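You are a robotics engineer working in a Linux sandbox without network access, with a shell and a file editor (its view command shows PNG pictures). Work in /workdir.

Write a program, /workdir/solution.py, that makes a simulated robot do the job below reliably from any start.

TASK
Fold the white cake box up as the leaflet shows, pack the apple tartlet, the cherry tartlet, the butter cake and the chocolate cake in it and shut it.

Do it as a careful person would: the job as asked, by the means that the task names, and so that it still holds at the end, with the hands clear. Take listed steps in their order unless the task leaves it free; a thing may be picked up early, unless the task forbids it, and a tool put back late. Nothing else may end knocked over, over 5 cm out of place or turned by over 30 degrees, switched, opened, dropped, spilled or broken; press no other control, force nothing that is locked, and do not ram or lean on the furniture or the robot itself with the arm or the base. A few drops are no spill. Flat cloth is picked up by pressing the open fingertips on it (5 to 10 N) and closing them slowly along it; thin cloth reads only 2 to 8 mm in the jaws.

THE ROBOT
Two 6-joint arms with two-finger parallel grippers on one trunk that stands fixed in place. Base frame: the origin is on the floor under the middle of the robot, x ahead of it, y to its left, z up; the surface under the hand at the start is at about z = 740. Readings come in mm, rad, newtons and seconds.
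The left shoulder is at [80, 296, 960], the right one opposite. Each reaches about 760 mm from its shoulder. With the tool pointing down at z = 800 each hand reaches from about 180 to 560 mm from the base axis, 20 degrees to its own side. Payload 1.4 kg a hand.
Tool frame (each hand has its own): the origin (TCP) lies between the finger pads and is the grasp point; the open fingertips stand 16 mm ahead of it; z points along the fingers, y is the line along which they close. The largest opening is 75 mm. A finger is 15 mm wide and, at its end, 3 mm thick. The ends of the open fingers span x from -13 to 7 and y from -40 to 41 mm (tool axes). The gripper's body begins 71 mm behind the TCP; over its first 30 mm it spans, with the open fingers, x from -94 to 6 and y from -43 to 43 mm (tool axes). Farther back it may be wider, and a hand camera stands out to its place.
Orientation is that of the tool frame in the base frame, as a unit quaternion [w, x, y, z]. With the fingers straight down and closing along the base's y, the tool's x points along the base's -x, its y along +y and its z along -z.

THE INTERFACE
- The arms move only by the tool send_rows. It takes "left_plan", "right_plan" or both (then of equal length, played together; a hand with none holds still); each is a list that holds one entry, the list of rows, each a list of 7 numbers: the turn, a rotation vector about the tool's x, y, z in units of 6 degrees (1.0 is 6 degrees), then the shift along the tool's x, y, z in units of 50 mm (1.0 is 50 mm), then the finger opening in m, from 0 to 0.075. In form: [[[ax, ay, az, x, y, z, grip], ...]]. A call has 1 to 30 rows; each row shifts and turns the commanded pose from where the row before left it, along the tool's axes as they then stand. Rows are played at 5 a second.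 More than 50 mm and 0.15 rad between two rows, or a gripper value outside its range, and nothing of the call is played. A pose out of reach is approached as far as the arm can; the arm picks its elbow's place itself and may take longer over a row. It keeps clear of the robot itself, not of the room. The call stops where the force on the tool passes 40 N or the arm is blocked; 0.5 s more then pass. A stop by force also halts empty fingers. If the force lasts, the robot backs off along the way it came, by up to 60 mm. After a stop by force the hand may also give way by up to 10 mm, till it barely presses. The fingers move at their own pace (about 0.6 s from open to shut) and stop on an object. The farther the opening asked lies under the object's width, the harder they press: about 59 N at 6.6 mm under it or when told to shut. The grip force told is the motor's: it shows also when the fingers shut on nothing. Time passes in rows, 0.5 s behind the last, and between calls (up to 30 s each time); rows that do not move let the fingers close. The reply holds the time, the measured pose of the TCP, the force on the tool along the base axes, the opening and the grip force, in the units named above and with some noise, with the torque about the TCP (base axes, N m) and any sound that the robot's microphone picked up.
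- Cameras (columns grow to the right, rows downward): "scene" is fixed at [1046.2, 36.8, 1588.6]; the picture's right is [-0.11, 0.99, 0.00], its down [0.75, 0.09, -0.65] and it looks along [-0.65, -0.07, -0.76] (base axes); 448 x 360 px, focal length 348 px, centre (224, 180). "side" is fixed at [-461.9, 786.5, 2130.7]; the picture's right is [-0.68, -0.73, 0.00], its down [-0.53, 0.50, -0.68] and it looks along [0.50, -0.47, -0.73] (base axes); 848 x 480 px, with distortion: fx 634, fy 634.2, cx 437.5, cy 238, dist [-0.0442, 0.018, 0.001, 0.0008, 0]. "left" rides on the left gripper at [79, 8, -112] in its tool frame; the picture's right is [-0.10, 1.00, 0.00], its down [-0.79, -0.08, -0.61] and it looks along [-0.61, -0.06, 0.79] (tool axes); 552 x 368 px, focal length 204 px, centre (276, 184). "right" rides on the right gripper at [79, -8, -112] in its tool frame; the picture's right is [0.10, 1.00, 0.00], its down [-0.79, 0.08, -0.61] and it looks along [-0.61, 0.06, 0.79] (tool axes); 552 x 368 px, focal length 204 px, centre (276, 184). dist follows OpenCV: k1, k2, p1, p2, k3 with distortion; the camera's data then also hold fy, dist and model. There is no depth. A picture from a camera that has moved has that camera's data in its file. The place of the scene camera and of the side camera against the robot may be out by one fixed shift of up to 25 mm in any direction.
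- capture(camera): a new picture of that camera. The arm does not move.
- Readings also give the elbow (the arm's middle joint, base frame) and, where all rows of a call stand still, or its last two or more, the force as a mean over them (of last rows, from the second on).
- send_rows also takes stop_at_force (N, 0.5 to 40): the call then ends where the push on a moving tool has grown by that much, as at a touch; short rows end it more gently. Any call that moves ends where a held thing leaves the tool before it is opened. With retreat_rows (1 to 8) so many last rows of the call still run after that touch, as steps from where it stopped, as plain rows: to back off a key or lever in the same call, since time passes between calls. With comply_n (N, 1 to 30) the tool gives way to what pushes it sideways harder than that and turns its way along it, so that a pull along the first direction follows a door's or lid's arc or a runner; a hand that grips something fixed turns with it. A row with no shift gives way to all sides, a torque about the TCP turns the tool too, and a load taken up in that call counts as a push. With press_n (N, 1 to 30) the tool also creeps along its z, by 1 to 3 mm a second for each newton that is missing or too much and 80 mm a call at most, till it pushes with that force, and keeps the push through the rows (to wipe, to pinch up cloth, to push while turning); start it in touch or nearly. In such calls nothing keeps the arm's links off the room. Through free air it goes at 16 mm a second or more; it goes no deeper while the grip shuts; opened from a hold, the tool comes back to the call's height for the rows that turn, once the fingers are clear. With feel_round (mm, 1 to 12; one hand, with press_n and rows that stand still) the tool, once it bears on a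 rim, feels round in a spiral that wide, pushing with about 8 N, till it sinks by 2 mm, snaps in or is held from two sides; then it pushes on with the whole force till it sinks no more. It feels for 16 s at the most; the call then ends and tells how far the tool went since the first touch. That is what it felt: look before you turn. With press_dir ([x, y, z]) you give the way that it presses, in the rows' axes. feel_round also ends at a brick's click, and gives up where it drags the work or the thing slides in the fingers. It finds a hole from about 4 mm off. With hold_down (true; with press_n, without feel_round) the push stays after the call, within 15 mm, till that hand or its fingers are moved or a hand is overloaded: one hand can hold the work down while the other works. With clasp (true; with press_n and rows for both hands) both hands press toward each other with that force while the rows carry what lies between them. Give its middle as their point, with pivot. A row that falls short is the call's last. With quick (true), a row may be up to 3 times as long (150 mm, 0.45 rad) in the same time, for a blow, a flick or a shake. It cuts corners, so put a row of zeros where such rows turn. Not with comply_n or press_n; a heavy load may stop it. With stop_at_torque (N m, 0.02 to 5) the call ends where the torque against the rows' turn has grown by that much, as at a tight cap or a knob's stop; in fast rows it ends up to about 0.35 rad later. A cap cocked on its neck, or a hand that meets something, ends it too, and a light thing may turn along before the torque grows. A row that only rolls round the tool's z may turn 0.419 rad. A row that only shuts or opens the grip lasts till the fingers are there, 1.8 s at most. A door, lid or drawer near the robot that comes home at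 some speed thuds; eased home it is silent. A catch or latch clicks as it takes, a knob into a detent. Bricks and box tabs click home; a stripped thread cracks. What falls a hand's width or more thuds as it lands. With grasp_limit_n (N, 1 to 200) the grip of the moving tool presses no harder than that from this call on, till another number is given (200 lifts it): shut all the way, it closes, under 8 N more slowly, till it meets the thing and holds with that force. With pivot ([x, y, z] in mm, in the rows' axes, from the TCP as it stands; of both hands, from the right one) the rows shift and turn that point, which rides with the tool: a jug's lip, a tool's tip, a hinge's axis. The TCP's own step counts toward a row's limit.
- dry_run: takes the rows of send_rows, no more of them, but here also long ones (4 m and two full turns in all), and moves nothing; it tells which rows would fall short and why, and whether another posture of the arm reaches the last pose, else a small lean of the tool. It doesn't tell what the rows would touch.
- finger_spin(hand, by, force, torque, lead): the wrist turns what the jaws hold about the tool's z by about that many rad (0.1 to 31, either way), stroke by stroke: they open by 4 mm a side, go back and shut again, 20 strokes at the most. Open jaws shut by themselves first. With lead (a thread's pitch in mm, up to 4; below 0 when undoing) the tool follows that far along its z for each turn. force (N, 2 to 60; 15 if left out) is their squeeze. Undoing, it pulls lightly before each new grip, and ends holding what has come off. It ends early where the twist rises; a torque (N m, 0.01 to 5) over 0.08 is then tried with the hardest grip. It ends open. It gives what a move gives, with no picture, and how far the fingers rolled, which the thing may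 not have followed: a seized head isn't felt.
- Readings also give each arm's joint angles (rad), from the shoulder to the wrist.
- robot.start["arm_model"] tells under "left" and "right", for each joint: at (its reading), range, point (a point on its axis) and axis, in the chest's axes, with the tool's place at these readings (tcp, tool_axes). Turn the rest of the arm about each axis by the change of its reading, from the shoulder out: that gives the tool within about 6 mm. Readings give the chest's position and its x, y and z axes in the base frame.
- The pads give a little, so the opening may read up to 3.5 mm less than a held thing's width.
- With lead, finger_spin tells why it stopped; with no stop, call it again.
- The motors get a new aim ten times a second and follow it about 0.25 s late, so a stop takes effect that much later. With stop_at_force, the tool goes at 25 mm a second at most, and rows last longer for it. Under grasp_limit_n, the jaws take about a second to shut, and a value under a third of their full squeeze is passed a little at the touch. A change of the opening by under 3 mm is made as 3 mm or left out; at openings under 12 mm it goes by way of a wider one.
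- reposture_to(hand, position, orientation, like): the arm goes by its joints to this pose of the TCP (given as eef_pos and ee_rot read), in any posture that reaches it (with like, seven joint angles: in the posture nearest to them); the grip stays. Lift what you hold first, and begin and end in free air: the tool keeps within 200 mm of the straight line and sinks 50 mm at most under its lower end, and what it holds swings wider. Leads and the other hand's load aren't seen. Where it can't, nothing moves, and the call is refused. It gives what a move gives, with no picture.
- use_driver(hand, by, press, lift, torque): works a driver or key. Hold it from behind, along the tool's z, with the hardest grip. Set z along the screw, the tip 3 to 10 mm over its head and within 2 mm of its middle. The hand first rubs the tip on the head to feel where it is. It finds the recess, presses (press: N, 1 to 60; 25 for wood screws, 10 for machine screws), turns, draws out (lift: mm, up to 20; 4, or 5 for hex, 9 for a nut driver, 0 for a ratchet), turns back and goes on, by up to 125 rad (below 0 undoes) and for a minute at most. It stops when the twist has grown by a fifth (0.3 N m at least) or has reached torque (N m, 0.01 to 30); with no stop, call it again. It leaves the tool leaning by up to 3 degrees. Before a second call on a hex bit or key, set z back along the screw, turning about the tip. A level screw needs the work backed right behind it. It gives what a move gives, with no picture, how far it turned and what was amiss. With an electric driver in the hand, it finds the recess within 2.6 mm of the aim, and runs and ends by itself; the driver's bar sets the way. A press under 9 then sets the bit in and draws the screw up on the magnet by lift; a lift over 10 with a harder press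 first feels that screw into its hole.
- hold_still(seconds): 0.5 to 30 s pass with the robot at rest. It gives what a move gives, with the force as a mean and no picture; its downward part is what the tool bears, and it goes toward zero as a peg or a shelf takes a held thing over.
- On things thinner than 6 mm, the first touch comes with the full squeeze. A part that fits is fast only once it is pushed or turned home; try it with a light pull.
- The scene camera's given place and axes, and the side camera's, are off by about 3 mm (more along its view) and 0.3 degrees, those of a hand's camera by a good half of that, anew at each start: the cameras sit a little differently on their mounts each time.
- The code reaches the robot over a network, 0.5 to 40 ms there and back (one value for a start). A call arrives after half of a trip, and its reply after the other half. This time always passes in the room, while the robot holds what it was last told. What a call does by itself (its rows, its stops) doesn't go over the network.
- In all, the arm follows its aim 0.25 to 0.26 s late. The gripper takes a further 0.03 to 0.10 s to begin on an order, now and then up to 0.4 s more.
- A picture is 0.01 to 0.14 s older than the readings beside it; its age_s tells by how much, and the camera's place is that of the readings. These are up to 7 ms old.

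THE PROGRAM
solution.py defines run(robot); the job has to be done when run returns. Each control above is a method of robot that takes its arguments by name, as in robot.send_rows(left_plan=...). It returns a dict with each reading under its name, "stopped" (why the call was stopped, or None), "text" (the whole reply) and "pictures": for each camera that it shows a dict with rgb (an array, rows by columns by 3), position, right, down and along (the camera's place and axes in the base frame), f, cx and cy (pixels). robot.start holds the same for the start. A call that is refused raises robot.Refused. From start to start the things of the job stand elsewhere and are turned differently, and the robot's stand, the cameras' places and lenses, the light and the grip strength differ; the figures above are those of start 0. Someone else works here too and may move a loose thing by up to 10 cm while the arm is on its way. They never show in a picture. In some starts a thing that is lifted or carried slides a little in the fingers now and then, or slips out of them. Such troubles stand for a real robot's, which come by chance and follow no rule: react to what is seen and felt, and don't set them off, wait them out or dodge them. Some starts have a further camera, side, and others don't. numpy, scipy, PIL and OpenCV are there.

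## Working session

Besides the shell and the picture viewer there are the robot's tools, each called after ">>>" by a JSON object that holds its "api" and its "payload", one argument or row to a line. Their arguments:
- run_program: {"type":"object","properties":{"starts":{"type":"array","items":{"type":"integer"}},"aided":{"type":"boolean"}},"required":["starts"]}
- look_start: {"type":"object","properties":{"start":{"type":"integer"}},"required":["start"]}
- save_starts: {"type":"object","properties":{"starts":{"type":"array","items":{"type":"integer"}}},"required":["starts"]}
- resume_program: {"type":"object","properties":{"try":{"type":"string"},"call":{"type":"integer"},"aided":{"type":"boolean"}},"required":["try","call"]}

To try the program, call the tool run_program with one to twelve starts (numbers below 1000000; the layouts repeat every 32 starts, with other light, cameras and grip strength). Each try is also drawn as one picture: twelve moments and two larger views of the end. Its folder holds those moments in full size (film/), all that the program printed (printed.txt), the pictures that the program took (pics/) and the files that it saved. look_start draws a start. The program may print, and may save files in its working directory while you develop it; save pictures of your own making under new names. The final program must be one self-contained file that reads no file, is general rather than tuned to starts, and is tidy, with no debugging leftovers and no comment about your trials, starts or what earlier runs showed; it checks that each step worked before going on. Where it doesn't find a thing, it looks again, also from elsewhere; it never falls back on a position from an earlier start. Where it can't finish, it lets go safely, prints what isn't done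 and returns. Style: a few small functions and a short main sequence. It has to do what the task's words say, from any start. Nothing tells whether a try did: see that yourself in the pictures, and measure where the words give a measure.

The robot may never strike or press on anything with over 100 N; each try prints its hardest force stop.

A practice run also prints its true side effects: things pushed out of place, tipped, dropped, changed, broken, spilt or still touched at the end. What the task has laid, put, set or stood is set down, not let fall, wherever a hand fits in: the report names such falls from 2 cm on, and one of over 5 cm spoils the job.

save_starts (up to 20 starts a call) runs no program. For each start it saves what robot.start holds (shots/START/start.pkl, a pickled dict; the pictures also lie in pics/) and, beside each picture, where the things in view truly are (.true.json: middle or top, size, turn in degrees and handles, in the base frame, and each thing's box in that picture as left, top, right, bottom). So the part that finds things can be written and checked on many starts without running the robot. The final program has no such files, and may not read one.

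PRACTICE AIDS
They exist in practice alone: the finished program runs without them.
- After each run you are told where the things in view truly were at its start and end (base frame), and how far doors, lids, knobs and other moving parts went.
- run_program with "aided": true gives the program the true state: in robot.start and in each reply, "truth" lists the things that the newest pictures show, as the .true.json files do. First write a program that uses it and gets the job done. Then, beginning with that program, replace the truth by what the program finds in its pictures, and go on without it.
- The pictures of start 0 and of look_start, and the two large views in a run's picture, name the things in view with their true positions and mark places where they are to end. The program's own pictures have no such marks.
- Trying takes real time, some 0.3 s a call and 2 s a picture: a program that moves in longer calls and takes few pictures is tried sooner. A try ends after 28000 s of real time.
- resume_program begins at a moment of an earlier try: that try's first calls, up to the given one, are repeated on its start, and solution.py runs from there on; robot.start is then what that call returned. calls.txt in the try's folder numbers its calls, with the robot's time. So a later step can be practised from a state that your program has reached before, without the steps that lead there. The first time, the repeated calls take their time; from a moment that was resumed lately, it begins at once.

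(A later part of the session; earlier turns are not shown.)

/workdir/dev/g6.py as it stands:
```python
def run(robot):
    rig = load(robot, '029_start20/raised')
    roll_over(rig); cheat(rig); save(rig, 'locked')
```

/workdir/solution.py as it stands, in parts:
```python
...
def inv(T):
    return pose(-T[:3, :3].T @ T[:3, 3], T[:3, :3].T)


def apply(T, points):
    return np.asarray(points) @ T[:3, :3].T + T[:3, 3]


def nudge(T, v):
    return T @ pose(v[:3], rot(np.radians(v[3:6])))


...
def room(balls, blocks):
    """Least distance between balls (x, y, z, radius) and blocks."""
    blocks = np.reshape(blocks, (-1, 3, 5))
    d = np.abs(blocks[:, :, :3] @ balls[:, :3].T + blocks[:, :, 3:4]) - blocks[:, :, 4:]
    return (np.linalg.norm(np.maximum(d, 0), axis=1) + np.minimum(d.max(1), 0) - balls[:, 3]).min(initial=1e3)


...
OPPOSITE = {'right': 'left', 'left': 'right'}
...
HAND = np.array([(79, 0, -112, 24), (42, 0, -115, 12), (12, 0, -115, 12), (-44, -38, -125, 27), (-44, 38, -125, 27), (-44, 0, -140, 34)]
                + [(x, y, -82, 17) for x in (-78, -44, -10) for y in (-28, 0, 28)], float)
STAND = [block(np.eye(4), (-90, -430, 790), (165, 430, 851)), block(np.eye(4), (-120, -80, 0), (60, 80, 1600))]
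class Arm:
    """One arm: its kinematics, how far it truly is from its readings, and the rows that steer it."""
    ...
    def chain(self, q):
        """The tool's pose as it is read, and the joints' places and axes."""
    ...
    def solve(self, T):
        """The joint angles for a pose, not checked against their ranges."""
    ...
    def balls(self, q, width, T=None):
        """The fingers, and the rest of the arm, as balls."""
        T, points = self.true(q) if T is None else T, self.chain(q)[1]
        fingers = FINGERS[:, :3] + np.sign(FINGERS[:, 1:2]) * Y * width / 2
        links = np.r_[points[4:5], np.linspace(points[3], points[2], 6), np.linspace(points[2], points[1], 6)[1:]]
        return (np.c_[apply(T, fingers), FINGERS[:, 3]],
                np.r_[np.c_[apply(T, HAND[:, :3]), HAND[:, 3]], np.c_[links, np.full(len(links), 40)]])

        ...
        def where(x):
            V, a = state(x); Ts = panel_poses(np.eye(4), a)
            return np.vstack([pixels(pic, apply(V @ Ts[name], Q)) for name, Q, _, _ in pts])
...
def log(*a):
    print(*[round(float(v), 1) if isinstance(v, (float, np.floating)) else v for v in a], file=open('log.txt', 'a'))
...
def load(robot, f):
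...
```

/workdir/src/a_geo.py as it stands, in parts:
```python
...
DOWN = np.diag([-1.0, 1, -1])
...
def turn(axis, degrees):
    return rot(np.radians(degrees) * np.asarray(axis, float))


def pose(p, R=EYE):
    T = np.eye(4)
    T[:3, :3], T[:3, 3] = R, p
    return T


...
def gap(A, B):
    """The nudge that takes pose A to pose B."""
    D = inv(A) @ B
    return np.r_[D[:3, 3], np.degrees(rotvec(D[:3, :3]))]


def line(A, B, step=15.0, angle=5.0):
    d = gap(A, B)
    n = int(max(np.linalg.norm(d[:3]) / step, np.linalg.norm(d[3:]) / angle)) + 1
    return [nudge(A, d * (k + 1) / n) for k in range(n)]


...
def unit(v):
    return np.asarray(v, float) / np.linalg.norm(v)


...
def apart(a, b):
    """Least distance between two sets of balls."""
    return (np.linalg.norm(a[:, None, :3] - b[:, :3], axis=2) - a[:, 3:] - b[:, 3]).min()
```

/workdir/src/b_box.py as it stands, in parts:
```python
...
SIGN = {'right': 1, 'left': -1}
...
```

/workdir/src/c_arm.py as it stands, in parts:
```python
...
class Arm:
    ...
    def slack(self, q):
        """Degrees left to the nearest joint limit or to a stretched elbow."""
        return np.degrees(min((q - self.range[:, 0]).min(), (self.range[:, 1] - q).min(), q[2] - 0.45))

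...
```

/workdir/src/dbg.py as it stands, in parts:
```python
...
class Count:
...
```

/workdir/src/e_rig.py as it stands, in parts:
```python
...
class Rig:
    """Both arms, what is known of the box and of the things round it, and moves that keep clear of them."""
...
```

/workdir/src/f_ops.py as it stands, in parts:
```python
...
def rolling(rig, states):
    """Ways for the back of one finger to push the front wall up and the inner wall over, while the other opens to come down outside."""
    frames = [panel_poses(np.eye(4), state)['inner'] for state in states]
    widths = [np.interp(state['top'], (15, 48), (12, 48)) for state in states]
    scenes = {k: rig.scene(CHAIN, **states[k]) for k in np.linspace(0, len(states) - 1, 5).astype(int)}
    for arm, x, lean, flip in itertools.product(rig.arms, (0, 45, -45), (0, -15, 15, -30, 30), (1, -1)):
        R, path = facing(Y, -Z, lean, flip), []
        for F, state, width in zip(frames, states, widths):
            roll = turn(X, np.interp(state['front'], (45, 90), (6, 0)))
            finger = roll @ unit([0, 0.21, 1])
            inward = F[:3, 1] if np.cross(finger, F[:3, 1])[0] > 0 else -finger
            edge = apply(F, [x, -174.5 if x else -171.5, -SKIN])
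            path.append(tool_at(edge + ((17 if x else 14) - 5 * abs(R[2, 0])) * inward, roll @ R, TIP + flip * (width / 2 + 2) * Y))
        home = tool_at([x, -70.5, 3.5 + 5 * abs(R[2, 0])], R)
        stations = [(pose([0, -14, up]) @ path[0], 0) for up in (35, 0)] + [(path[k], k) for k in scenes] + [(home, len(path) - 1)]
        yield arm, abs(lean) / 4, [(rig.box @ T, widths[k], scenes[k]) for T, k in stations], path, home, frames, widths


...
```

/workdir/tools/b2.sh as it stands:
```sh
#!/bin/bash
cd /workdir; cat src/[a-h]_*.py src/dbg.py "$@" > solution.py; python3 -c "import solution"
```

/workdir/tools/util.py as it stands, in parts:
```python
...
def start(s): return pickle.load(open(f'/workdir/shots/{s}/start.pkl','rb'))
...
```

>>> {"api": "resume_program", "payload": {
  "try": "029_start20",
  "call": 200,
  "aided": true
}}

```text
start 20: the program crashed; ended at 418 s after 0 calls; force stops 1, the hardest at 41 N; side effects: none; picture: runs/030_start20/film.png
truly, at the start (base frame, mm): white cake box middle [403.0, 38.0, 741.0], turned -104.0 degrees; apple tartlet middle [360.0, 291.0, 757.0], turned 1.0 degrees; white cake box inside top [405.0, 38.0, 743.0], turned -104.0 degrees; cherry tartlet middle [359.0, 377.0, 757.0], turned 41.0 degrees; butter cake middle [294.0, -331.0, 757.0], turned -6.0 degrees; chocolate cake middle [380.0, -324.0, 757.0], turned 34.0 degrees; white cake box right side middle [377.0, -69.0, 741.0], turned to 0.0 degrees (shut 90.0, open 0.0); white cake box right front ear middle [280.0, -44.0, 741.0], turned to -0.0 degrees (shut 90.0, open 0.0); white cake box left front ear middle [333.0, 169.0, 741.0], turned to -0.0 degrees (shut 90.0, open 0.0); white cake box right back ear middle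 [471.0, -92.0, 741.0], turned to 0.0 degrees (shut 90.0, open 0.0); white cake box front wall middle [308.0, 62.0, 741.0], turned to -0.0 degrees (shut 90.0, open 0.0); white cake box wall top middle [282.0, 68.0, 741.0], turned to -0.0 degrees (shut 90.0, open 0.0); white cake box inner wall middle [257.0, 75.0, 741.0], turned to 0.0 degrees (shut 90.0, open 0.0); white cake box left side middle [430.0, 145.0, 741.0], turned to 0.0 degrees (shut 90.0, open 0.0); white cake box back wall middle [498.0, 15.0, 741.0], turned to -0.0 degrees (shut 90.0, open 0.0); tartlet board middle [359.0, 334.0, 744.0], turned 1.0 degrees
truly, at the end (base frame, mm): white cake box middle [389.0, -6.0, 742.0], turned -81.0 degrees; apple tartlet middle [360.0, 291.0, 757.0], turned 1.0 degrees; white cake box inside top [390.0, -6.0, 743.0], turned -81.0 degrees; cherry tartlet middle [359.0, 377.0, 757.0], turned 41.0 degrees; butter cake middle [294.0, -331.0, 757.0], turned -6.0 degrees; chocolate cake middle [380.0, -324.0, 757.0], turned 34.0 degrees; white cake box inner wall middle [244.0, -29.0, 768.0], turned to 0.9 degrees (shut 90.0, open 0.0); white cake box wall top middle [269.0, -25.0, 759.0], turned to 0.1 degrees (shut 90.0, open 0.0); white cake box left side middle [374.0, 84.0, 765.0], turned to 80.4 degrees (shut 90.0, open 0.0); white cake box front wall middle [294.0, -21.0, 750.0], turned to 20.1 degrees (shut 90.0, open 0.0); white cake box left back ear middle [447.0, 69.0, 769.0], turned to 92.3 degrees (shut 90.0, open 0.0); white cake box right front ear middle [328.0, -74.0, 766.0], turned to 90.3 degrees (shut 90.0, open 0.0); white cake box left front ear middle [310.0, 44.0, 770.0], turned to 90.8 degrees (shut 90.0, open 0.0); white cake box back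 wall middle [485.0, 10.0, 742.0], turned to -0.1 degrees (shut 90.0, open 0.0); white cake box right side middle [402.0, -92.0, 765.0], turned to 88.4 degrees (shut 90.0, open 0.0); white cake box right back ear middle [467.0, -55.0, 766.0], turned to 92.1 degrees (shut 90.0, open 0.0)
truly, parts that move: white cake box right side turns from 90 (shut) to 0 (open) degrees: 0 at the start, 0 to 88.4 on the way, 88.4 at the end; white cake box right front ear turns from 90 (shut) to 0 (open) degrees: -0 at the start, -0 to 91.1 on the way, 90.3 at the end; white cake box left front ear turns from 90 (shut) to 0 (open) degrees: -0 at the start, -0 to 91.6 on the way, 90.8 at the end; white cake box right back ear turns from 90 (shut) to 0 (open) degrees: 0 at the start, 0 to 92.2 on the way, 92.1 at the end; white cake box front wall turns from 90 (shut) to 0 (open) degrees: -0 at the start, -0 to 41.1 on the way, 20.1 at the end; white cake box wall top turns from 90 (shut) to 0 (open) degrees: -0 at the start, -0.3 to 3.6 on the way, 0.1 at the end; white cake box inner wall turns from 90 (shut) to 0 (open) degrees: 0 at the start, 0 to 1.8 on the way, 0.9 at the end; white cake box left side turns from 90 (shut) to 0 (open) degrees: 0 at the start, 0 to 80.7 on the way, 80.4 at the end
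Traceback (most recent call last):
  File "solution.py", line 1045, in run
    roll_over(rig); cheat(rig); save(rig, 'locked')
    ~~~~~~~~~^^^^^
  File "solution.py", line 932, in roll_over
    option = prepare(rig, 'roll the front wall over', lambda: rolling(rig, states), BACK_OF_FLOOR, 24, (420, 0, -90))
  File "solution.py", line 662, in prepare
    relocate(rig, wish, lambda: best_pair(rig, ways(), spots, force, 4 + 2 * attempt))
    ~~~~~~~~^^^^^^^^^^^^^^^^^^^^^^^^^^^^^^^^^^^^^^^^^^^^^^^^^^^^^^^^^^^^^^^^^^^^^^^^^^
  File "solution.py", line 705, in relocate
    raise Trouble('no good place for the box')
<run_path>.Trouble: no good place for the box
```

```bash
cd /workdir && tools/L | sed 's/lbe=[^ ]* //; s/rbe=[^ ]* //'
```

```text
  File "solution.py", line 705, in relocate
    raise Trouble('no good place for the box')
<run_path>.Trouble: no good place for the boxcut: /workdir/runs/030_start20/log.txt: No such file or directory
```

```bash
cd /workdir && sed -i "s/scenes = {k: rig.scene(CHAIN, \*\*states\[k\])/scenes = {k: rig.scene(('floor', *CHAIN), **states[k])/" src/f_ops.py && tools/b2.sh dev/g6.py && python3 tools/dry.py -v 20
```

```text
20: ok sim 55s cpu 39s
    plan move [387.   1. -81.] [420 -25 -90]
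    plan move the box right 0 hold None
    plan roll the front wall over left 4 hold (-10, 42)
```

>>> {"api": "resume_program", "payload": {
  "try": "029_start20",
  "call": 200,
  "aided": true
}}

```text
start 20: the program ran to its end; ended at 508 s after 39 calls; force stops 0; side effects: cake box is still touched; cake box inner is still touched; cake box left front ear is still touched; picture: runs/031_start20/film.png
truly, at the start (base frame, mm): white cake box middle [403.0, 38.0, 741.0], turned -104.0 degrees; apple tartlet middle [360.0, 291.0, 757.0], turned 1.0 degrees; white cake box inside top [405.0, 38.0, 743.0], turned -104.0 degrees; cherry tartlet middle [359.0, 377.0, 757.0], turned 41.0 degrees; butter cake middle [294.0, -331.0, 757.0], turned -6.0 degrees; chocolate cake middle [380.0, -324.0, 757.0], turned 34.0 degrees; white cake box right side middle [377.0, -69.0, 741.0], turned to 0.0 degrees (shut 90.0, open 0.0); white cake box right front ear middle [280.0, -44.0, 741.0], turned to -0.0 degrees (shut 90.0, open 0.0); white cake box left front ear middle [333.0, 169.0, 741.0], turned to -0.0 degrees (shut 90.0, open 0.0); white cake box right back ear middle [471.0, -92.0, 741.0], turned to 0.0 degrees (shut 90.0, open 0.0); white cake box front wall middle [308.0, 62.0, 741.0], turned to -0.0 degrees (shut 90.0, open 0.0); white cake box wall top middle [282.0, 68.0, 741.0], turned to -0.0 degrees (shut 90.0, open 0.0); white cake box inner wall middle [257.0, 75.0, 741.0], turned to 0.0 degrees (shut 90.0, open 0.0); white cake box left side middle [430.0, 145.0, 741.0], turned to 0.0 degrees (shut 90.0, open 0.0); white cake box back wall middle [498.0, 15.0, 741.0], turned to -0.0 degrees (shut 90.0, open 0.0);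 tartlet board middle [359.0, 334.0, 744.0], turned 1.0 degrees
truly, at the end (base frame, mm): white cake box middle [419.0, -27.0, 741.0], turned -90.0 degrees; apple tartlet middle [360.0, 291.0, 757.0], turned 1.0 degrees; white cake box inside top [421.0, -27.0, 743.0], turned -90.0 degrees; cherry tartlet middle [359.0, 377.0, 757.0], turned 41.0 degrees; butter cake middle [294.0, -331.0, 757.0], turned -6.0 degrees; chocolate cake middle [380.0, -324.0, 757.0], turned 34.0 degrees; white cake box left front ear middle [353.0, 36.0, 770.0], turned to 100.1 degrees (shut 90.0, open 0.0); white cake box back wall middle [517.0, -27.0, 741.0], turned to 0.0 degrees (shut 90.0, open 0.0); white cake box left back ear middle [489.0, 38.0, 769.0], turned to 92.2 degrees (shut 90.0, open 0.0); white cake box inner wall middle [318.0, -27.0, 774.0], turned to 10.7 degrees (shut 90.0, open 0.0); white cake box right back ear middle [489.0, -89.0, 767.0], turned to 92.1 degrees (shut 90.0, open 0.0); white cake box front wall middle [322.0, -27.0, 746.0], turned to 11.7 degrees (shut 90.0, open 0.0); white cake box wall top middle [301.0, -27.0, 754.0], turned to 109.6 degrees (shut 90.0, open 0.0); white cake box left side middle [419.0, 64.0, 765.0], turned to 79.6 degrees (shut 90.0, open 0.0); white cake box right side middle [419.0, -115.0, 765.0], turned to 84.9 degrees (shut 90.0, open 0.0); white cake box right front ear middle [349.0, -86.0, 768.0], turned to 91.3 degrees (shut 90.0, open 0.0)
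truly, parts that move: white cake box right side turns from 90 (shut) to 0 (open) degrees: 0 at the start, 0 to 88.5 on the way, 84.9 at the end; white cake box right front ear turns from 90 (shut) to 0 (open) degrees: -0 at the start, -0 to 111.4 on the way, 91.3 at the end; white cake box left front ear turns from 90 (shut) to 0 (open) degrees: -0 at the start, -0 to 109.5 on the way, 100.1 at the end; white cake box right back ear turns from 90 (shut) to 0 (open) degrees: 0 at the start, 0 to 92.1 on the way, 92.1 at the end; white cake box front wall turns from 90 (shut) to 0 (open) degrees: -0 at the start, -0 to 43 on the way, 11.7 at the end; white cake box wall top turns from 90 (shut) to 0 (open) degrees: -0 at the start, -0 to 155 on the way, 109.6 at the end; white cake box inner wall turns from 90 (shut) to 0 (open) degrees: 0 at the start, 0 to 21.7 on the way, 10.7 at the end; white cake box left side turns from 90 (shut) to 0 (open) degrees: 0 at the start, 0 to 80.4 on the way, 79.6 at the end
```

```bash
cd /workdir && tools/L | sed 's/lbe=[^ ]* //; s/rbe=[^ ]* //'
```

```text
plan move [387.   1. -81.] [420 -25 -90]
plan move the box right 0.0 hold None
RESYNC right [ 0.1  0.2  1.6 -2.5 -0.4  0.1]
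  look204 125 135 262 [ 5.5  1.1 -0.3 -0.3 -0.3  0.4] right side:88.0/88.4
 207 pinched off [-0.8  2.7  1.1] [-0.   0.3  0.1] F [-0.1 -0.6  0.8] w 2.2 50.2 | [388.  -7. 742. -81.   0.] fro=20.1 lfe=90.8 ls=80.4 rfe=90.3 rs=88.5
  look210 177 191 303 [-0.6  1.4  1.  -0.2 -1.   0.7] 
 211 moved off [-0.1  1.9  0.7] [ 0.4  0.4 -0.1] F [-1.1  1.9 -0.5] w 34.1 0.0 | [419. -27. 742. -90.   0.] fro=20.0 lfe=90.8 ls=80.4 rfe=90.3 rs=88.2
plan roll the front wall over left 3.8 hold (-10, 42)
RESYNC right [ 0.1  0.9 -2.6  1.6  0.2 -0.1]
  look216 112 136 240 [ 1.7  1.3 -0.4 -0.   0.2 -0.4] 
  look219 67 83 209 [-0.6 -0.5 -0.8 -0.   0.1 -0.1] front:21.4/20.0
 220 behind off [-3.2 -0.2 -4.4] [-0.   0.2 -0.6] F [-0.7 -0.6  0.7] w 12.1 0.0 | [419. -27. 741. -90.   0.] fro=20.0 lfe=90.8 ls=80.4 rfe=90.3 rs=88.2
SHORT left row 16 (row 16: the arm would meet the other arm; short by 5.0 mm
 222 rolled off [-5.1 -6.4  2. ] [-0.8  0.9 -0.2] F [-2.2 -6.4  5.2] w 11.7 0.1 | [419. -27. 741. -90.   0.] fro=43.0 inn=11.5 lfe=90.8 ls=80.4 rfe=90.3 rs=88.2 top=12.6
SHORT left row 1 (row 1: the arm would meet the other arm; short by 49.0 mm
 224 down off [-4.8 -5.6  2.3] [-0.6  0.8 -0.4] F [-3.  -6.2  3.3] w 35.2 0.0 | [419. -27. 741. -90.   0.] fro=37.7 inn=20.7 lfe=90.8 ls=80.4 rfe=90.3 rs=88.2 top=26.9
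SAVED down at call 224
SHORT left row 1 (row 1: the arm would meet the other arm; short by 50.0 mm
 226 squeezed 20 off [-4.5 -1.9  3.4] [-0.2  0.6 -0.5] F [-1.4 -4.1  4.1] w 31.9 0.1 | [419. -27. 741. -90.   0.] fro=38.6 inn=20.1 lfe=90.8 ls=80.4 rfe=90.3 rs=88.2 top=28.6
SHORT left row 1 (row 1: the arm would meet the other arm; short by 50.0 mm
 228 squeezed 16 off [-4.4  0.1  2.5] [ 0.2  0.7 -0.3] F [-1.9 -3.6  4.2] w 15.6 0.0 | [419. -27. 741. -90.   0.] fro=38.2 inn=17.3 lfe=90.8 ls=80.4 rfe=90.3 rs=88.2 top=25.2
SHORT left row 1 (row 1: the arm would meet the other arm; short by 47.0 mm
 230 squeezed 12 off [-4.4  1.   2.5] [ 0.4  0.7 -0.4] F [-2.1 -4.1  3.1] w 11.4 0.0 | [419. -27. 741. -90.   0.] fro=38.4 inn=16.4 lfe=90.8 ls=80.4 rfe=90.3 rs=88.2 top=24.1
 232 squeezed 6 off [ -2.8 -23.9   5.9] [-3.3  0.1 -0.7] F [-0.7 -6.3  5.7] w 6.4 0.1 | [419. -27. 741. -90.   0.] inn=21.4 lfe=109.5 ls=80.4 rfe=111.4 rs=87.7 top=155.0
 234 squeezed 0 off [ -2.3 -16.1   6. ] [-1.9 -0.3 -0.4] F [-1.5 -4.1  3.3] w 0.0 34.8 | [419. -27. 741. -90.   0.] inn=21.7 lfe=109.4 ls=80.3 rfe=111.4 rs=87.4 top=154.9
 236 held off [ -2.3 -16.1   6. ] [-1.9 -0.3 -0.4] F [-1.5 -4.1  3.3] w 0.0 34.8 | [419. -27. 741. -90.   0.] inn=21.7 lfe=109.5 ls=80.3 rfe=111.4 rs=87.3 top=154.9
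 238 locked off [-0.2 -9.8 -0.6] [-1.2 -0.4 -0.9] F [ 1.7  0.1 -1. ] w 24.0 0.4 | [419. -27. 741. -90.   0.] fro=11.7 inn=10.7 lfe=100.1 ls=79.6 rfe=91.3 rs=84.9 top=109.6
  cheat [419. -27. 741. -90.   0.] fro=11.7 inn=10.7 lfe=100.1 ls=79.6 rfe=91.3 rs=84.9 top=109.6
SAVED locked at call 239
```

```bash
cd /workdir && cat > /tmp/t2.py <<'E'
import sys; sys.path.insert(0,'/workdir')
from solution import *
rig=load(None,'031_start20/down')
for use in ('sent','read'):
    B=[a.balls(a.solve(getattr(a,use)),a.width,getattr(a,use)) for a in rig.arms]
    for i,n in ((0,'fing'),(1,'body')):
        for j,m in ((0,'fing'),(1,'body')):
            a,b=B[0][i],B[1][j]; D=np.linalg.norm(a[:,None,:3]-b[:,:3],axis=2)-a[:,3:]-b[:,3]
            print(use,n,m,round(D.min()),np.unravel_index(D.argmin(),D.shape))
    for a in rig.arms: print(a.name,(inv(rig.box)@getattr(a,use))[:3].round(2).tolist())
print(len(HAND))
E
python3 /tmp/t2.py; python3 - <<'E'
import pickle
s=pickle.load(open('/workdir/shots/0/start.pkl','rb'))
print(s.keys()); print(s['arm_model']['right'])
E
```

```text
sent fing fing 151 (np.int64(50), np.int64(2))
sent fing body 213 (np.int64(50), np.int64(14))
sent body fing 64 (np.int64(19), np.int64(62))
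sent body body 58 (np.int64(19), np.int64(8))
right [[0.59, -0.79, -0.16, 42.72], [-0.81, -0.57, -0.18, 19.66], [0.05, 0.23, -0.97, -71.9]]
left [[-0.94, 0.08, 0.33, -28.74], [0.13, 0.98, 0.14, -113.52], [-0.31, 0.17, -0.94, 93.36]]
read fing fing 158 (np.int64(50), np.int64(40))
read fing body 174 (np.int64(50), np.int64(14))
read body fing 106 (np.int64(0), np.int64(62))
read body body 98 (np.int64(19), np.int64(4))
right [[0.56, -0.76, -0.34, 2.49], [-0.82, -0.56, -0.1, 47.36], [-0.11, 0.33, -0.94, 15.0]]
left [[-0.95, 0.09, 0.3, -36.51], [0.12, 0.99, 0.06, -138.27], [-0.29, 0.1, -0.95, 91.5]]
15
dict_keys(['stopped', 'text', 't', 'left_eef_pos', 'left_ee_rot', 'left_force', 'left_torque', 'left_width', 'left_grip_force', 'left_joint angles', 'left_elbow', 'right_eef_pos', 'right_ee_rot', 'right_force', 'right_torque', 'right_width', 'right_grip_force', 'right_joint angles', 'right_elbow', 'chest position', 'chest axes', 'pictures', 'arm_model'])
{'at': [0.82624, 0.40998, 0.0, 1.43867, 1.2987, 1.56643, 0.82345], 'range': [[-2.58309, 3.01942], [-1.53589, 2.05949], [0.0, 0.0], [0.03491, 3.05433], [-1.53589, 1.53589], [0.03491, 3.10669], [-2.05949, 2.05949]], 'point': [[60.0, -300.0, -40.9], [73.5, -285.3, 0.0], [73.5, -285.3, 0.0], [144.8, -207.9, 242.1], [315.6, -22.5, 232.6], [342.1, 6.2, 158.4], [315.1, -22.9, 123.3]], 'axis': [[0.0, 0.0, 1.0], [-0.7354, 0.6776, 0.0], [0.0, 0.0, 0.0], [-0.7354, 0.6776, 0.0], [-0.7354, 0.6776, 0.0], [-0.6776, -0.7354, 0.0059], [-0.0072, -0.0014, -1.0]], 'slides': [False, False, False, False, False, False, False], 'tcp': [270.2, -23.2, -7.4], 'tool_axes': [[-1.0, -0.0028, 0.0072], [-0.0028, 1.0, -0.0013], [-0.0072, -0.0014, -1.0]]}
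```

```bash
cd /workdir && cat > dev/g7.py <<'E'
def run(robot):
    rig = Rig(Count(robot)); rnd = np.random.default_rng(1); out = []
    def rand(arm, p):
        for _ in range(50):
            home = unit((arm.point[0] - p) * [1, 1, 0])
            R = turn(turn(Z, rnd.uniform(-90, 90)) @ np.cross(Z, home), rnd.uniform(0, 45)) @ turn(Z, rnd.uniform(-115, 115) + np.degrees(np.arctan2(-home[1], -home[0]))) @ DOWN
            T = pose(p, R)
            if arm.slack(arm.solve(T)) > 4: return T
    def row(A, B, w):
        d = gap(A, B); return [*map(float, d[3:] / 6), *map(float, d[:3] / 50), w / 1000]
    n = 0
    while n < 900:
        a, b = rig.arms[::rnd.choice([1, -1])]
        body = n % 4 == 0
        A = a.read if body else rand(a, rnd.uniform([300, -100, 680], [500, 100, 850]))
        if A is None: continue
        if body:
            p = rnd.uniform([300, 0, 760], [380, 300, 900]) * [1, -SIGN[b.name], 1]; goal = p + [-170, 0, rnd.uniform(-120, 0)]
        else:
            target = a.balls(a.solve(A), 0, A)[1][rnd.choice([1, 2, 4, 9, 15, 15, 16, 17, 18, 19]), :3]
            p = target + [rnd.uniform(-180, 120), -SIGN[b.name] * rnd.uniform(150, 300), rnd.uniform(-200, -20)]; goal = target + rnd.normal([0, 0, -90], 50)
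        B = rand(b, p)
        if B is None: continue
        C = pose(goal, B[:3, :3])
        if min(b.slack(b.solve(T)) for T in line(B, C, 30)) < 2: continue
        w = rnd.choice([0, 70], 2)
        if not body and apart(np.vstack(a.balls(a.solve(A), 0, A)), np.vstack(b.balls(b.solve(B), 0, B))) < 70: continue
        n += 1
        try:
            r = robot.dry_run(**{a.name + '_plan': [[row(a.read, A, w[0]), row(A, A, w[0])]], b.name + '_plan': [[row(b.read, B, w[1]), row(B, C, w[1])]]})
            out.append((a.name, A, B, C, w, body, r['text']))
        except robot.Refused as e:
            out.append((a.name, A, B, C, w, body, 'REFUSED ' + str(e)))
    pickle.dump(out, open('probe.pkl', 'wb'))
E
tools/b2.sh dev/g7.py
```

```text
(no output)
```

>>> {"api": "run_program", "payload": {
  "starts": [20]
}}

```text
start 20: the program ran to its end; ended at 7 s after 900 calls; force stops 0; side effects: none; picture: runs/032_start20/film.png
truly, at the start (base frame, mm): white cake box middle [403.0, 38.0, 741.0], turned -104.0 degrees; apple tartlet middle [360.0, 291.0, 757.0], turned 1.0 degrees; white cake box inside top [405.0, 38.0, 743.0], turned -104.0 degrees; cherry tartlet middle [359.0, 377.0, 757.0], turned 41.0 degrees; butter cake middle [294.0, -331.0, 757.0], turned -6.0 degrees; chocolate cake middle [380.0, -324.0, 757.0], turned 34.0 degrees; white cake box right side middle [377.0, -69.0, 741.0], turned to 0.0 degrees (shut 90.0, open 0.0); white cake box right front ear middle [280.0, -44.0, 741.0], turned to -0.0 degrees (shut 90.0, open 0.0); white cake box left front ear middle [333.0, 169.0, 741.0], turned to -0.0 degrees (shut 90.0, open 0.0); white cake box right back ear middle [471.0, -92.0, 741.0], turned to 0.0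 degrees (shut 90.0, open 0.0); white cake box front wall middle [308.0, 62.0, 741.0], turned to -0.0 degrees (shut 90.0, open 0.0); white cake box wall top middle [282.0, 68.0, 741.0], turned to -0.0 degrees (shut 90.0, open 0.0); white cake box inner wall middle [257.0, 75.0, 741.0], turned to 0.0 degrees (shut 90.0, open 0.0); white cake box left side middle [430.0, 145.0, 741.0], turned to 0.0 degrees (shut 90.0, open 0.0); white cake box back wall middle [498.0, 15.0, 741.0], turned to -0.0 degrees (shut 90.0, open 0.0); tartlet board middle [359.0, 334.0, 744.0], turned 1.0 degrees
truly, at the end (base frame, mm): white cake box middle [403.0, 38.0, 741.0], turned -104.0 degrees; apple tartlet middle [360.0, 291.0, 757.0], turned 1.0 degrees; white cake box inside top [405.0, 38.0, 743.0], turned -104.0 degrees; cherry tartlet middle [359.0, 377.0, 757.0], turned 41.0 degrees; butter cake middle [294.0, -331.0, 757.0], turned -6.0 degrees; chocolate cake middle [380.0, -324.0, 757.0], turned 34.0 degrees; white cake box right side middle [377.0, -69.0, 741.0], turned to 0.0 degrees (shut 90.0, open 0.0); white cake box right front ear middle [280.0, -44.0, 741.0], turned to -0.0 degrees (shut 90.0, open 0.0); white cake box left front ear middle [333.0, 169.0, 741.0], turned to -0.0 degrees (shut 90.0, open 0.0); white cake box right back ear middle [471.0, -92.0, 741.0], turned to 0.0 degrees (shut 90.0, open 0.0); white cake box front wall middle [308.0, 62.0, 741.0], turned to -0.0 degrees (shut 90.0, open 0.0); white cake box wall top middle [282.0, 68.0, 741.0], turned to -0.0 degrees (shut 90.0, open 0.0); white cake box inner wall middle [257.0, 75.0, 741.0], turned to 0.0 degrees (shut 90.0, open 0.0); white cake box left side middle [430.0, 145.0, 741.0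], turned to 0.0 degrees (shut 90.0, open 0.0); white cake box back wall middle [498.0, 15.0, 741.0], turned to -0.0 degrees (shut 90.0, open 0.0); tartlet board middle [359.0, 334.0, 744.0], turned 1.0 degrees
truly, parts that move: white cake box right side turns from 90 (shut) to 0 (open) degrees: 0 at the start, 0 to 0 on the way, 0 at the end; white cake box right front ear turns from 90 (shut) to 0 (open) degrees: -0 at the start, -0 to -0 on the way, -0 at the end; white cake box left front ear turns from 90 (shut) to 0 (open) degrees: -0 at the start, -0 to -0 on the way, -0 at the end; white cake box right back ear turns from 90 (shut) to 0 (open) degrees: 0 at the start, 0 to 0 on the way, 0 at the end; white cake box front wall turns from 90 (shut) to 0 (open) degrees: -0 at the start, -0 to -0 on the way, -0 at the end; white cake box wall top turns from 90 (shut) to 0 (open) degrees: -0 at the start, -0 to -0 on the way, -0 at the end; white cake box inner wall turns from 90 (shut) to 0 (open) degrees: 0 at the start, 0 to 0 on the way, 0 at the end; white cake box left side turns from 90 (shut) to 0 (open) degrees: 0 at the start, 0 to 0 on the way, 0 at the end
```

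```bash
cd /workdir && python3 - <<'E'
import pickle,re,collections,glob
d=pickle.load(open(sorted(glob.glob('runs/*/probe.pkl'))[-1],'rb'))
c=collections.Counter((x[5],re.sub(r'(?<!row )\b-?\d+(\.\d+)?','#',x[6]).replace('left','H').replace('right','H')[:420]) for x in d)
for k,v in c.most_common(10): print(v,k)
E
```

```text
294 (False, 'H hand would fall short: row 2 (row 2: the arm would meet the other arm; short by # mm and # rad; another posture of the arm reaches the last pose)')
142 (True, "H hand would fall short: row 2 (row 2: the arm would meet the robot's body; short by # mm and # rad; no clear posture reaches the last pose from here)")
63 (False, "H hand would fall short: row 1, # (row 1: the arm would meet the robot's body; short by # mm and # rad; another posture of the arm reaches the last pose)")
54 (False, 'every row is in reach')
34 (False, 'H hand would fall short: row 2 (row 2: the arm would meet the other arm; short by # mm and # rad; no clear posture reaches the last pose from here; it does with the tool turned by [-#, -#, -#] rad about the base axes)')
26 (False, 'H hand would fall short: row 2 (row 2: the arm would meet the other arm; short by # mm and # rad; no clear posture reaches the last pose from here; it does with the tool turned by [-#, #, -#] rad about the base axes)')
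24 (False, 'H hand would fall short: row 2 (row 2: the arm would meet the other arm; short by # mm and # rad; no clear posture reaches the last pose from here; it does with the tool turned by [#, #, #] rad about the base axes)')
23 (False, 'H hand would fall short: row 2 (row 2: the arm would meet the other arm; short by # mm and # rad; no clear posture reaches the last pose from here; it does with the tool turned by [-#, -#, #] rad about the base axes)')
22 (False, 'H hand would fall short: row 2 (row 2: the arm would meet the other arm; short by # mm and # rad; no clear posture reaches the last pose from here)')
22 (False, 'H hand would fall short: row 2 (row 2: the arm would meet the other arm; short by # mm and # rad; no clear posture reaches the last pose from here; it does with the tool turned by [#, -#, #] rad about the base axes)')
```

```bash
cd /workdir && cat > tools/fitcol.py <<'E'
import sys; sys.path.insert(0,'/workdir')
from solution import *
from scipy.optimize import least_squares
st=pickle.load(open('/workdir/shots/20/start.pkl','rb'))
arms={n:Arm(st,n) for n in SIGN}
d=pickle.load(open('/workdir/runs/032_start20/probe.pkl','rb'))
pairs=[];body=[]
for name,A,B,C,w,isb,text in d:
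    m=re.match(r"(\w+) hand would fall short: row 2 \(row 2: the arm would meet the (other arm|robot's body); short by ([\d.]+)",text)
    if not m or text.count('would fall short')>1 or m[1]==name: continue
    L=np.linalg.norm(C[:3,3]-B[:3,3]); f=1-float(m[3])/L
    if f<0.03: continue
    T=nudge(B,gap(B,C)*f); a,b=arms[name],arms[OPPOSITE[name]]
    fr=lambda arm,T:(T,arm.chain(arm.solve(T))[1],arm)
    (pairs if m[2]=='other arm' else body).append((fr(a,A),fr(b,T),w))
print(len(pairs),len(body))
mine=[apart(np.vstack(p[0][2].balls(p[0][2].solve(p[0][0]),p[2][0])),np.vstack(p[1][2].balls(p[1][2].solve(p[1][0]),p[2][1]))) for p in pairs]
print('my model',np.percentile(mine,[0,5,25,50,75,95,100]))
mb=[room(np.vstack(p[1][2].balls(p[1][2].solve(p[1][0]),p[2][1])),STAND) for p in body]
print('my model body',np.percentile(mb,[0,5,25,50,75,95,100]))
def segs(T,P):
    return {'up':np.linspace(P[1],P[2],20),'fore':np.linspace(P[2],P[3],30),'w':np.linspace(P[3],P[4],10),'hand':np.linspace(P[4],apply(T,[0,0,-70]),12),'fing':np.linspace(apply(T,[0,0,-70]),T[:3,3],10)}
rows=[]
for p in pairs:
    s,t=segs(*p[0][:2]),segs(*p[1][:2])
    rows.append([[np.linalg.norm(s[k][:,None]-t[l],axis=2).min() for l in t] for k in s])
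D=np.array(rows); print(list(s))
print(np.percentile(D,1,axis=0).round()); 
f=lambda r:(D-r[:,None]-r[None]).reshape(len(D),-1).min(1)
r=least_squares(f,np.array([60,60,60,60,30.]),loss='soft_l1',f_scale=3); print(r.x,np.percentile(r.fun,[0,5,25,50,75,95,100]))
pickle.dump(([((p[0][0],p[0][1]),(p[1][0],p[1][1]),p[2]) for p in pairs],[((p[1][0],p[1][1]),p[2][1]) for p in body]),open('/tmp/col.pkl','wb'))
E
python3 tools/fitcol.py
```

```text
465 194
my model [-38.8 -23.7  -4.4  15.2  32.2  56.6  91.5]
my model body [-80.7 -15.9  -4.3   1.7   8.5  30.5  37.2]
['up', 'fore', 'w', 'hand', 'fing']
[[297. 177. 173. 181. 183.]
 [244. 131. 121. 103.  78.]
 [242. 132. 120.  89.  77.]
 [264. 134. 109.  50.  33.]
 [320. 151. 109.  42.  16.]]
[60.  74.8 69.9 40.9 18.4] [-61.5 -23.3 -10.    0.2  18.3  43.7  79.9]
```

```bash
cd /workdir && cat > tools/fitcol2.py <<'E'
import sys; sys.path.insert(0,'/workdir')
from solution import *
from scipy.optimize import least_squares
pairs,body=pickle.load(open('/tmp/col.pkl','rb'))
def frames(T,P,w):
    across=unit(np.cross(Z,(P[3]-P[0])*[1,1,0]))
    fr=lambda o,x:pose(o,np.c_[unit(x),across,np.cross(unit(x),across)])
    return np.array([fr(P[3],P[3]-P[2]),fr(P[3],P[4]-P[3]),T,T@pose([0,w/2,0]),T@pose([0,-w/2,0],np.diag([1,-1,1]))])
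FA=np.array([frames(*p[0],p[2][0]) for p in pairs]);FB=np.array([frames(*p[1],p[2][1]) for p in pairs]);FC=np.array([frames(*b[0],b[1]) for b in body])
# frame, x, y, z, r ; y != 0 -> mirrored pair
init=[(0,0,0,0,60),(0,-60,0,0,55),(0,-120,0,0,45),(0,-180,0,0,45),(0,-240,0,0,55),(1,40,0,0,55),(1,80,0,0,55),(2,-44,0,-180,45),(2,79,0,-112,35),(2,35,0,-115,22),(2,-44,38,-125,35),(2,-44,0,-140,40),(2,-70,28,-85,28),(2,-15,28,-85,28),(3,-30,8,-50,22),(3,-5,3,-10,16)]
I=np.array(init,float); fi=I[:,0].astype(int); mir=(I[:,2]!=0)
def balls(F,x):
    x=x.reshape(-1,4).copy(); x[~mir,1]=0
    f2=np.where(fi[mir]==3,4,fi[mir]); m=x[mir].copy(); m[fi[mir]!=3,1]*=-1
    f=np.r_[fi,f2]; b=np.r_[x,m]
    return np.einsum('nkij,kj->nki',F[:,f,:3,:3],b[:,:3])+F[:,f,:3,3],b[:,3]
def smin(D,t):
    m=D.min(1); return m-t*np.log(np.exp(-(D-m[:,None])/t).sum(1))
def res(x,t):
    a,r=balls(FA,x[:-2]);b,_=balls(FB,x[:-2])
    D=(np.linalg.norm(a[:,:,None]-b[:,None],axis=3)-r[:,None]-r).reshape(len(a),-1)
    c,_=balls(FC,x[:-2]); d=np.stack([c[...,0]-165-x[-2],np.abs(c[...,2]-820.5)-30.5-x[-1]],-1)
    E=np.linalg.norm(np.maximum(d,0),axis=2)+np.minimum(d.max(2),0)-r
    return np.r_[smin(D,t),0.5*smin(E,t),(x[:-2]-I[:,1:].ravel())*0.08]
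x=np.r_[I[:,1:].ravel(),0,0]
for t in (5,2,0.5):
    r=least_squares(res,x,args=(t,),loss='soft_l1',f_scale=4,max_nfev=40); x=r.x
    print(t,np.percentile(r.fun[:len(FA)],[0,2,25,50,75,98,100]),np.percentile(2*r.fun[len(FA):len(FA)+len(FC)],[0,2,25,50,75,98,100]))
for f,b,m in zip(fi,x[:-2].reshape(-1,4),mir): print(f,b.round(),m)
print(x[-2:])
E
OMP_NUM_THREADS=1 python3 tools/fitcol2.py
```

```text
Traceback (most recent call last):
  File "/workdir/tools/fitcol2.py", line 28, in <module>
    r=least_squares(res,x,args=(t,),loss='soft_l1',f_scale=4,max_nfev=40); x=r.x
  File "/workdir/tools/fitcol2.py", line 21, in res
    a,r=balls(FA,x[:-2]);b,_=balls(FB,x[:-2])
        ~~~~~^^^^^^^^^^^
  File "/workdir/tools/fitcol2.py", line 17, in balls
    return np.einsum('nkij,kj->nki',F[:,f,:3,:3],b[:,:3])+F[:,f,:3,3],b[:,3]
           ~~~~~~~~~~~~~~~~~~~~~~~~~~~~~~~~~~~~~~~~~~~~~~^~~~~~~~~~~~
ValueError: operands could not be broadcast together with shapes (465,21,3) (21,465,3) 
```

```bash
cd /workdir && sed -i "s/return np.einsum('nkij,kj->nki',F\[:,f,:3,:3\],b\[:,:3\])+F\[:,f,:3,3\],b\[:,3\]/G=F[:,f]; return np.einsum('nkij,kj->nki',G[...,:3,:3],b[:,:3])+G[...,:3,3],b[:,3]/" tools/fitcol2.py; OMP_NUM_THREADS=1 python3 tools/fitcol2.py
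```

```text
5 [-14.1  -7.8  -2.1  -0.3   2.4  10.7  19.4] [-14.5 -11.   -3.5  -0.5   3.8  15.3 120.1]
2 [-14.4  -8.4  -2.2  -0.1   2.1  11.6  20.7] [-15.2 -11.4  -3.3  -0.3   3.4  16.6 121.5]
0.5 [-14.6  -8.7  -2.2  -0.    2.2  12.2  21. ] [-14.8 -11.5  -3.5  -0.1   3.5  16.3 124.1]
0 [ 9.  0. -2. 48.] False
0 [-32.  -0.   8.  42.] False
0 [-98.   0.  30.  34.] False
0 [-161.    0.   37.   43.] False
0 [-232.   -0.   36.   84.] False
1 [60.  0. 70. 32.] False
1 [83.  0. 72. 31.] False
2 [ -43.   -0. -182.   31.] False
2 [  95.    0. -123.    8.] False
2 [  48.    0. -105.    8.] False
2 [ -58.   36. -105.   -1.] True
2 [ -54.   -0. -146.   30.] False
2 [-87.  53. -57.  14.] True
2 [ -6.  59. -49.  12.] True
3 [-52.  21. -21.   2.] True
3 [ 14. -50.  36.   3.] True
[-3.3 14.7]
```

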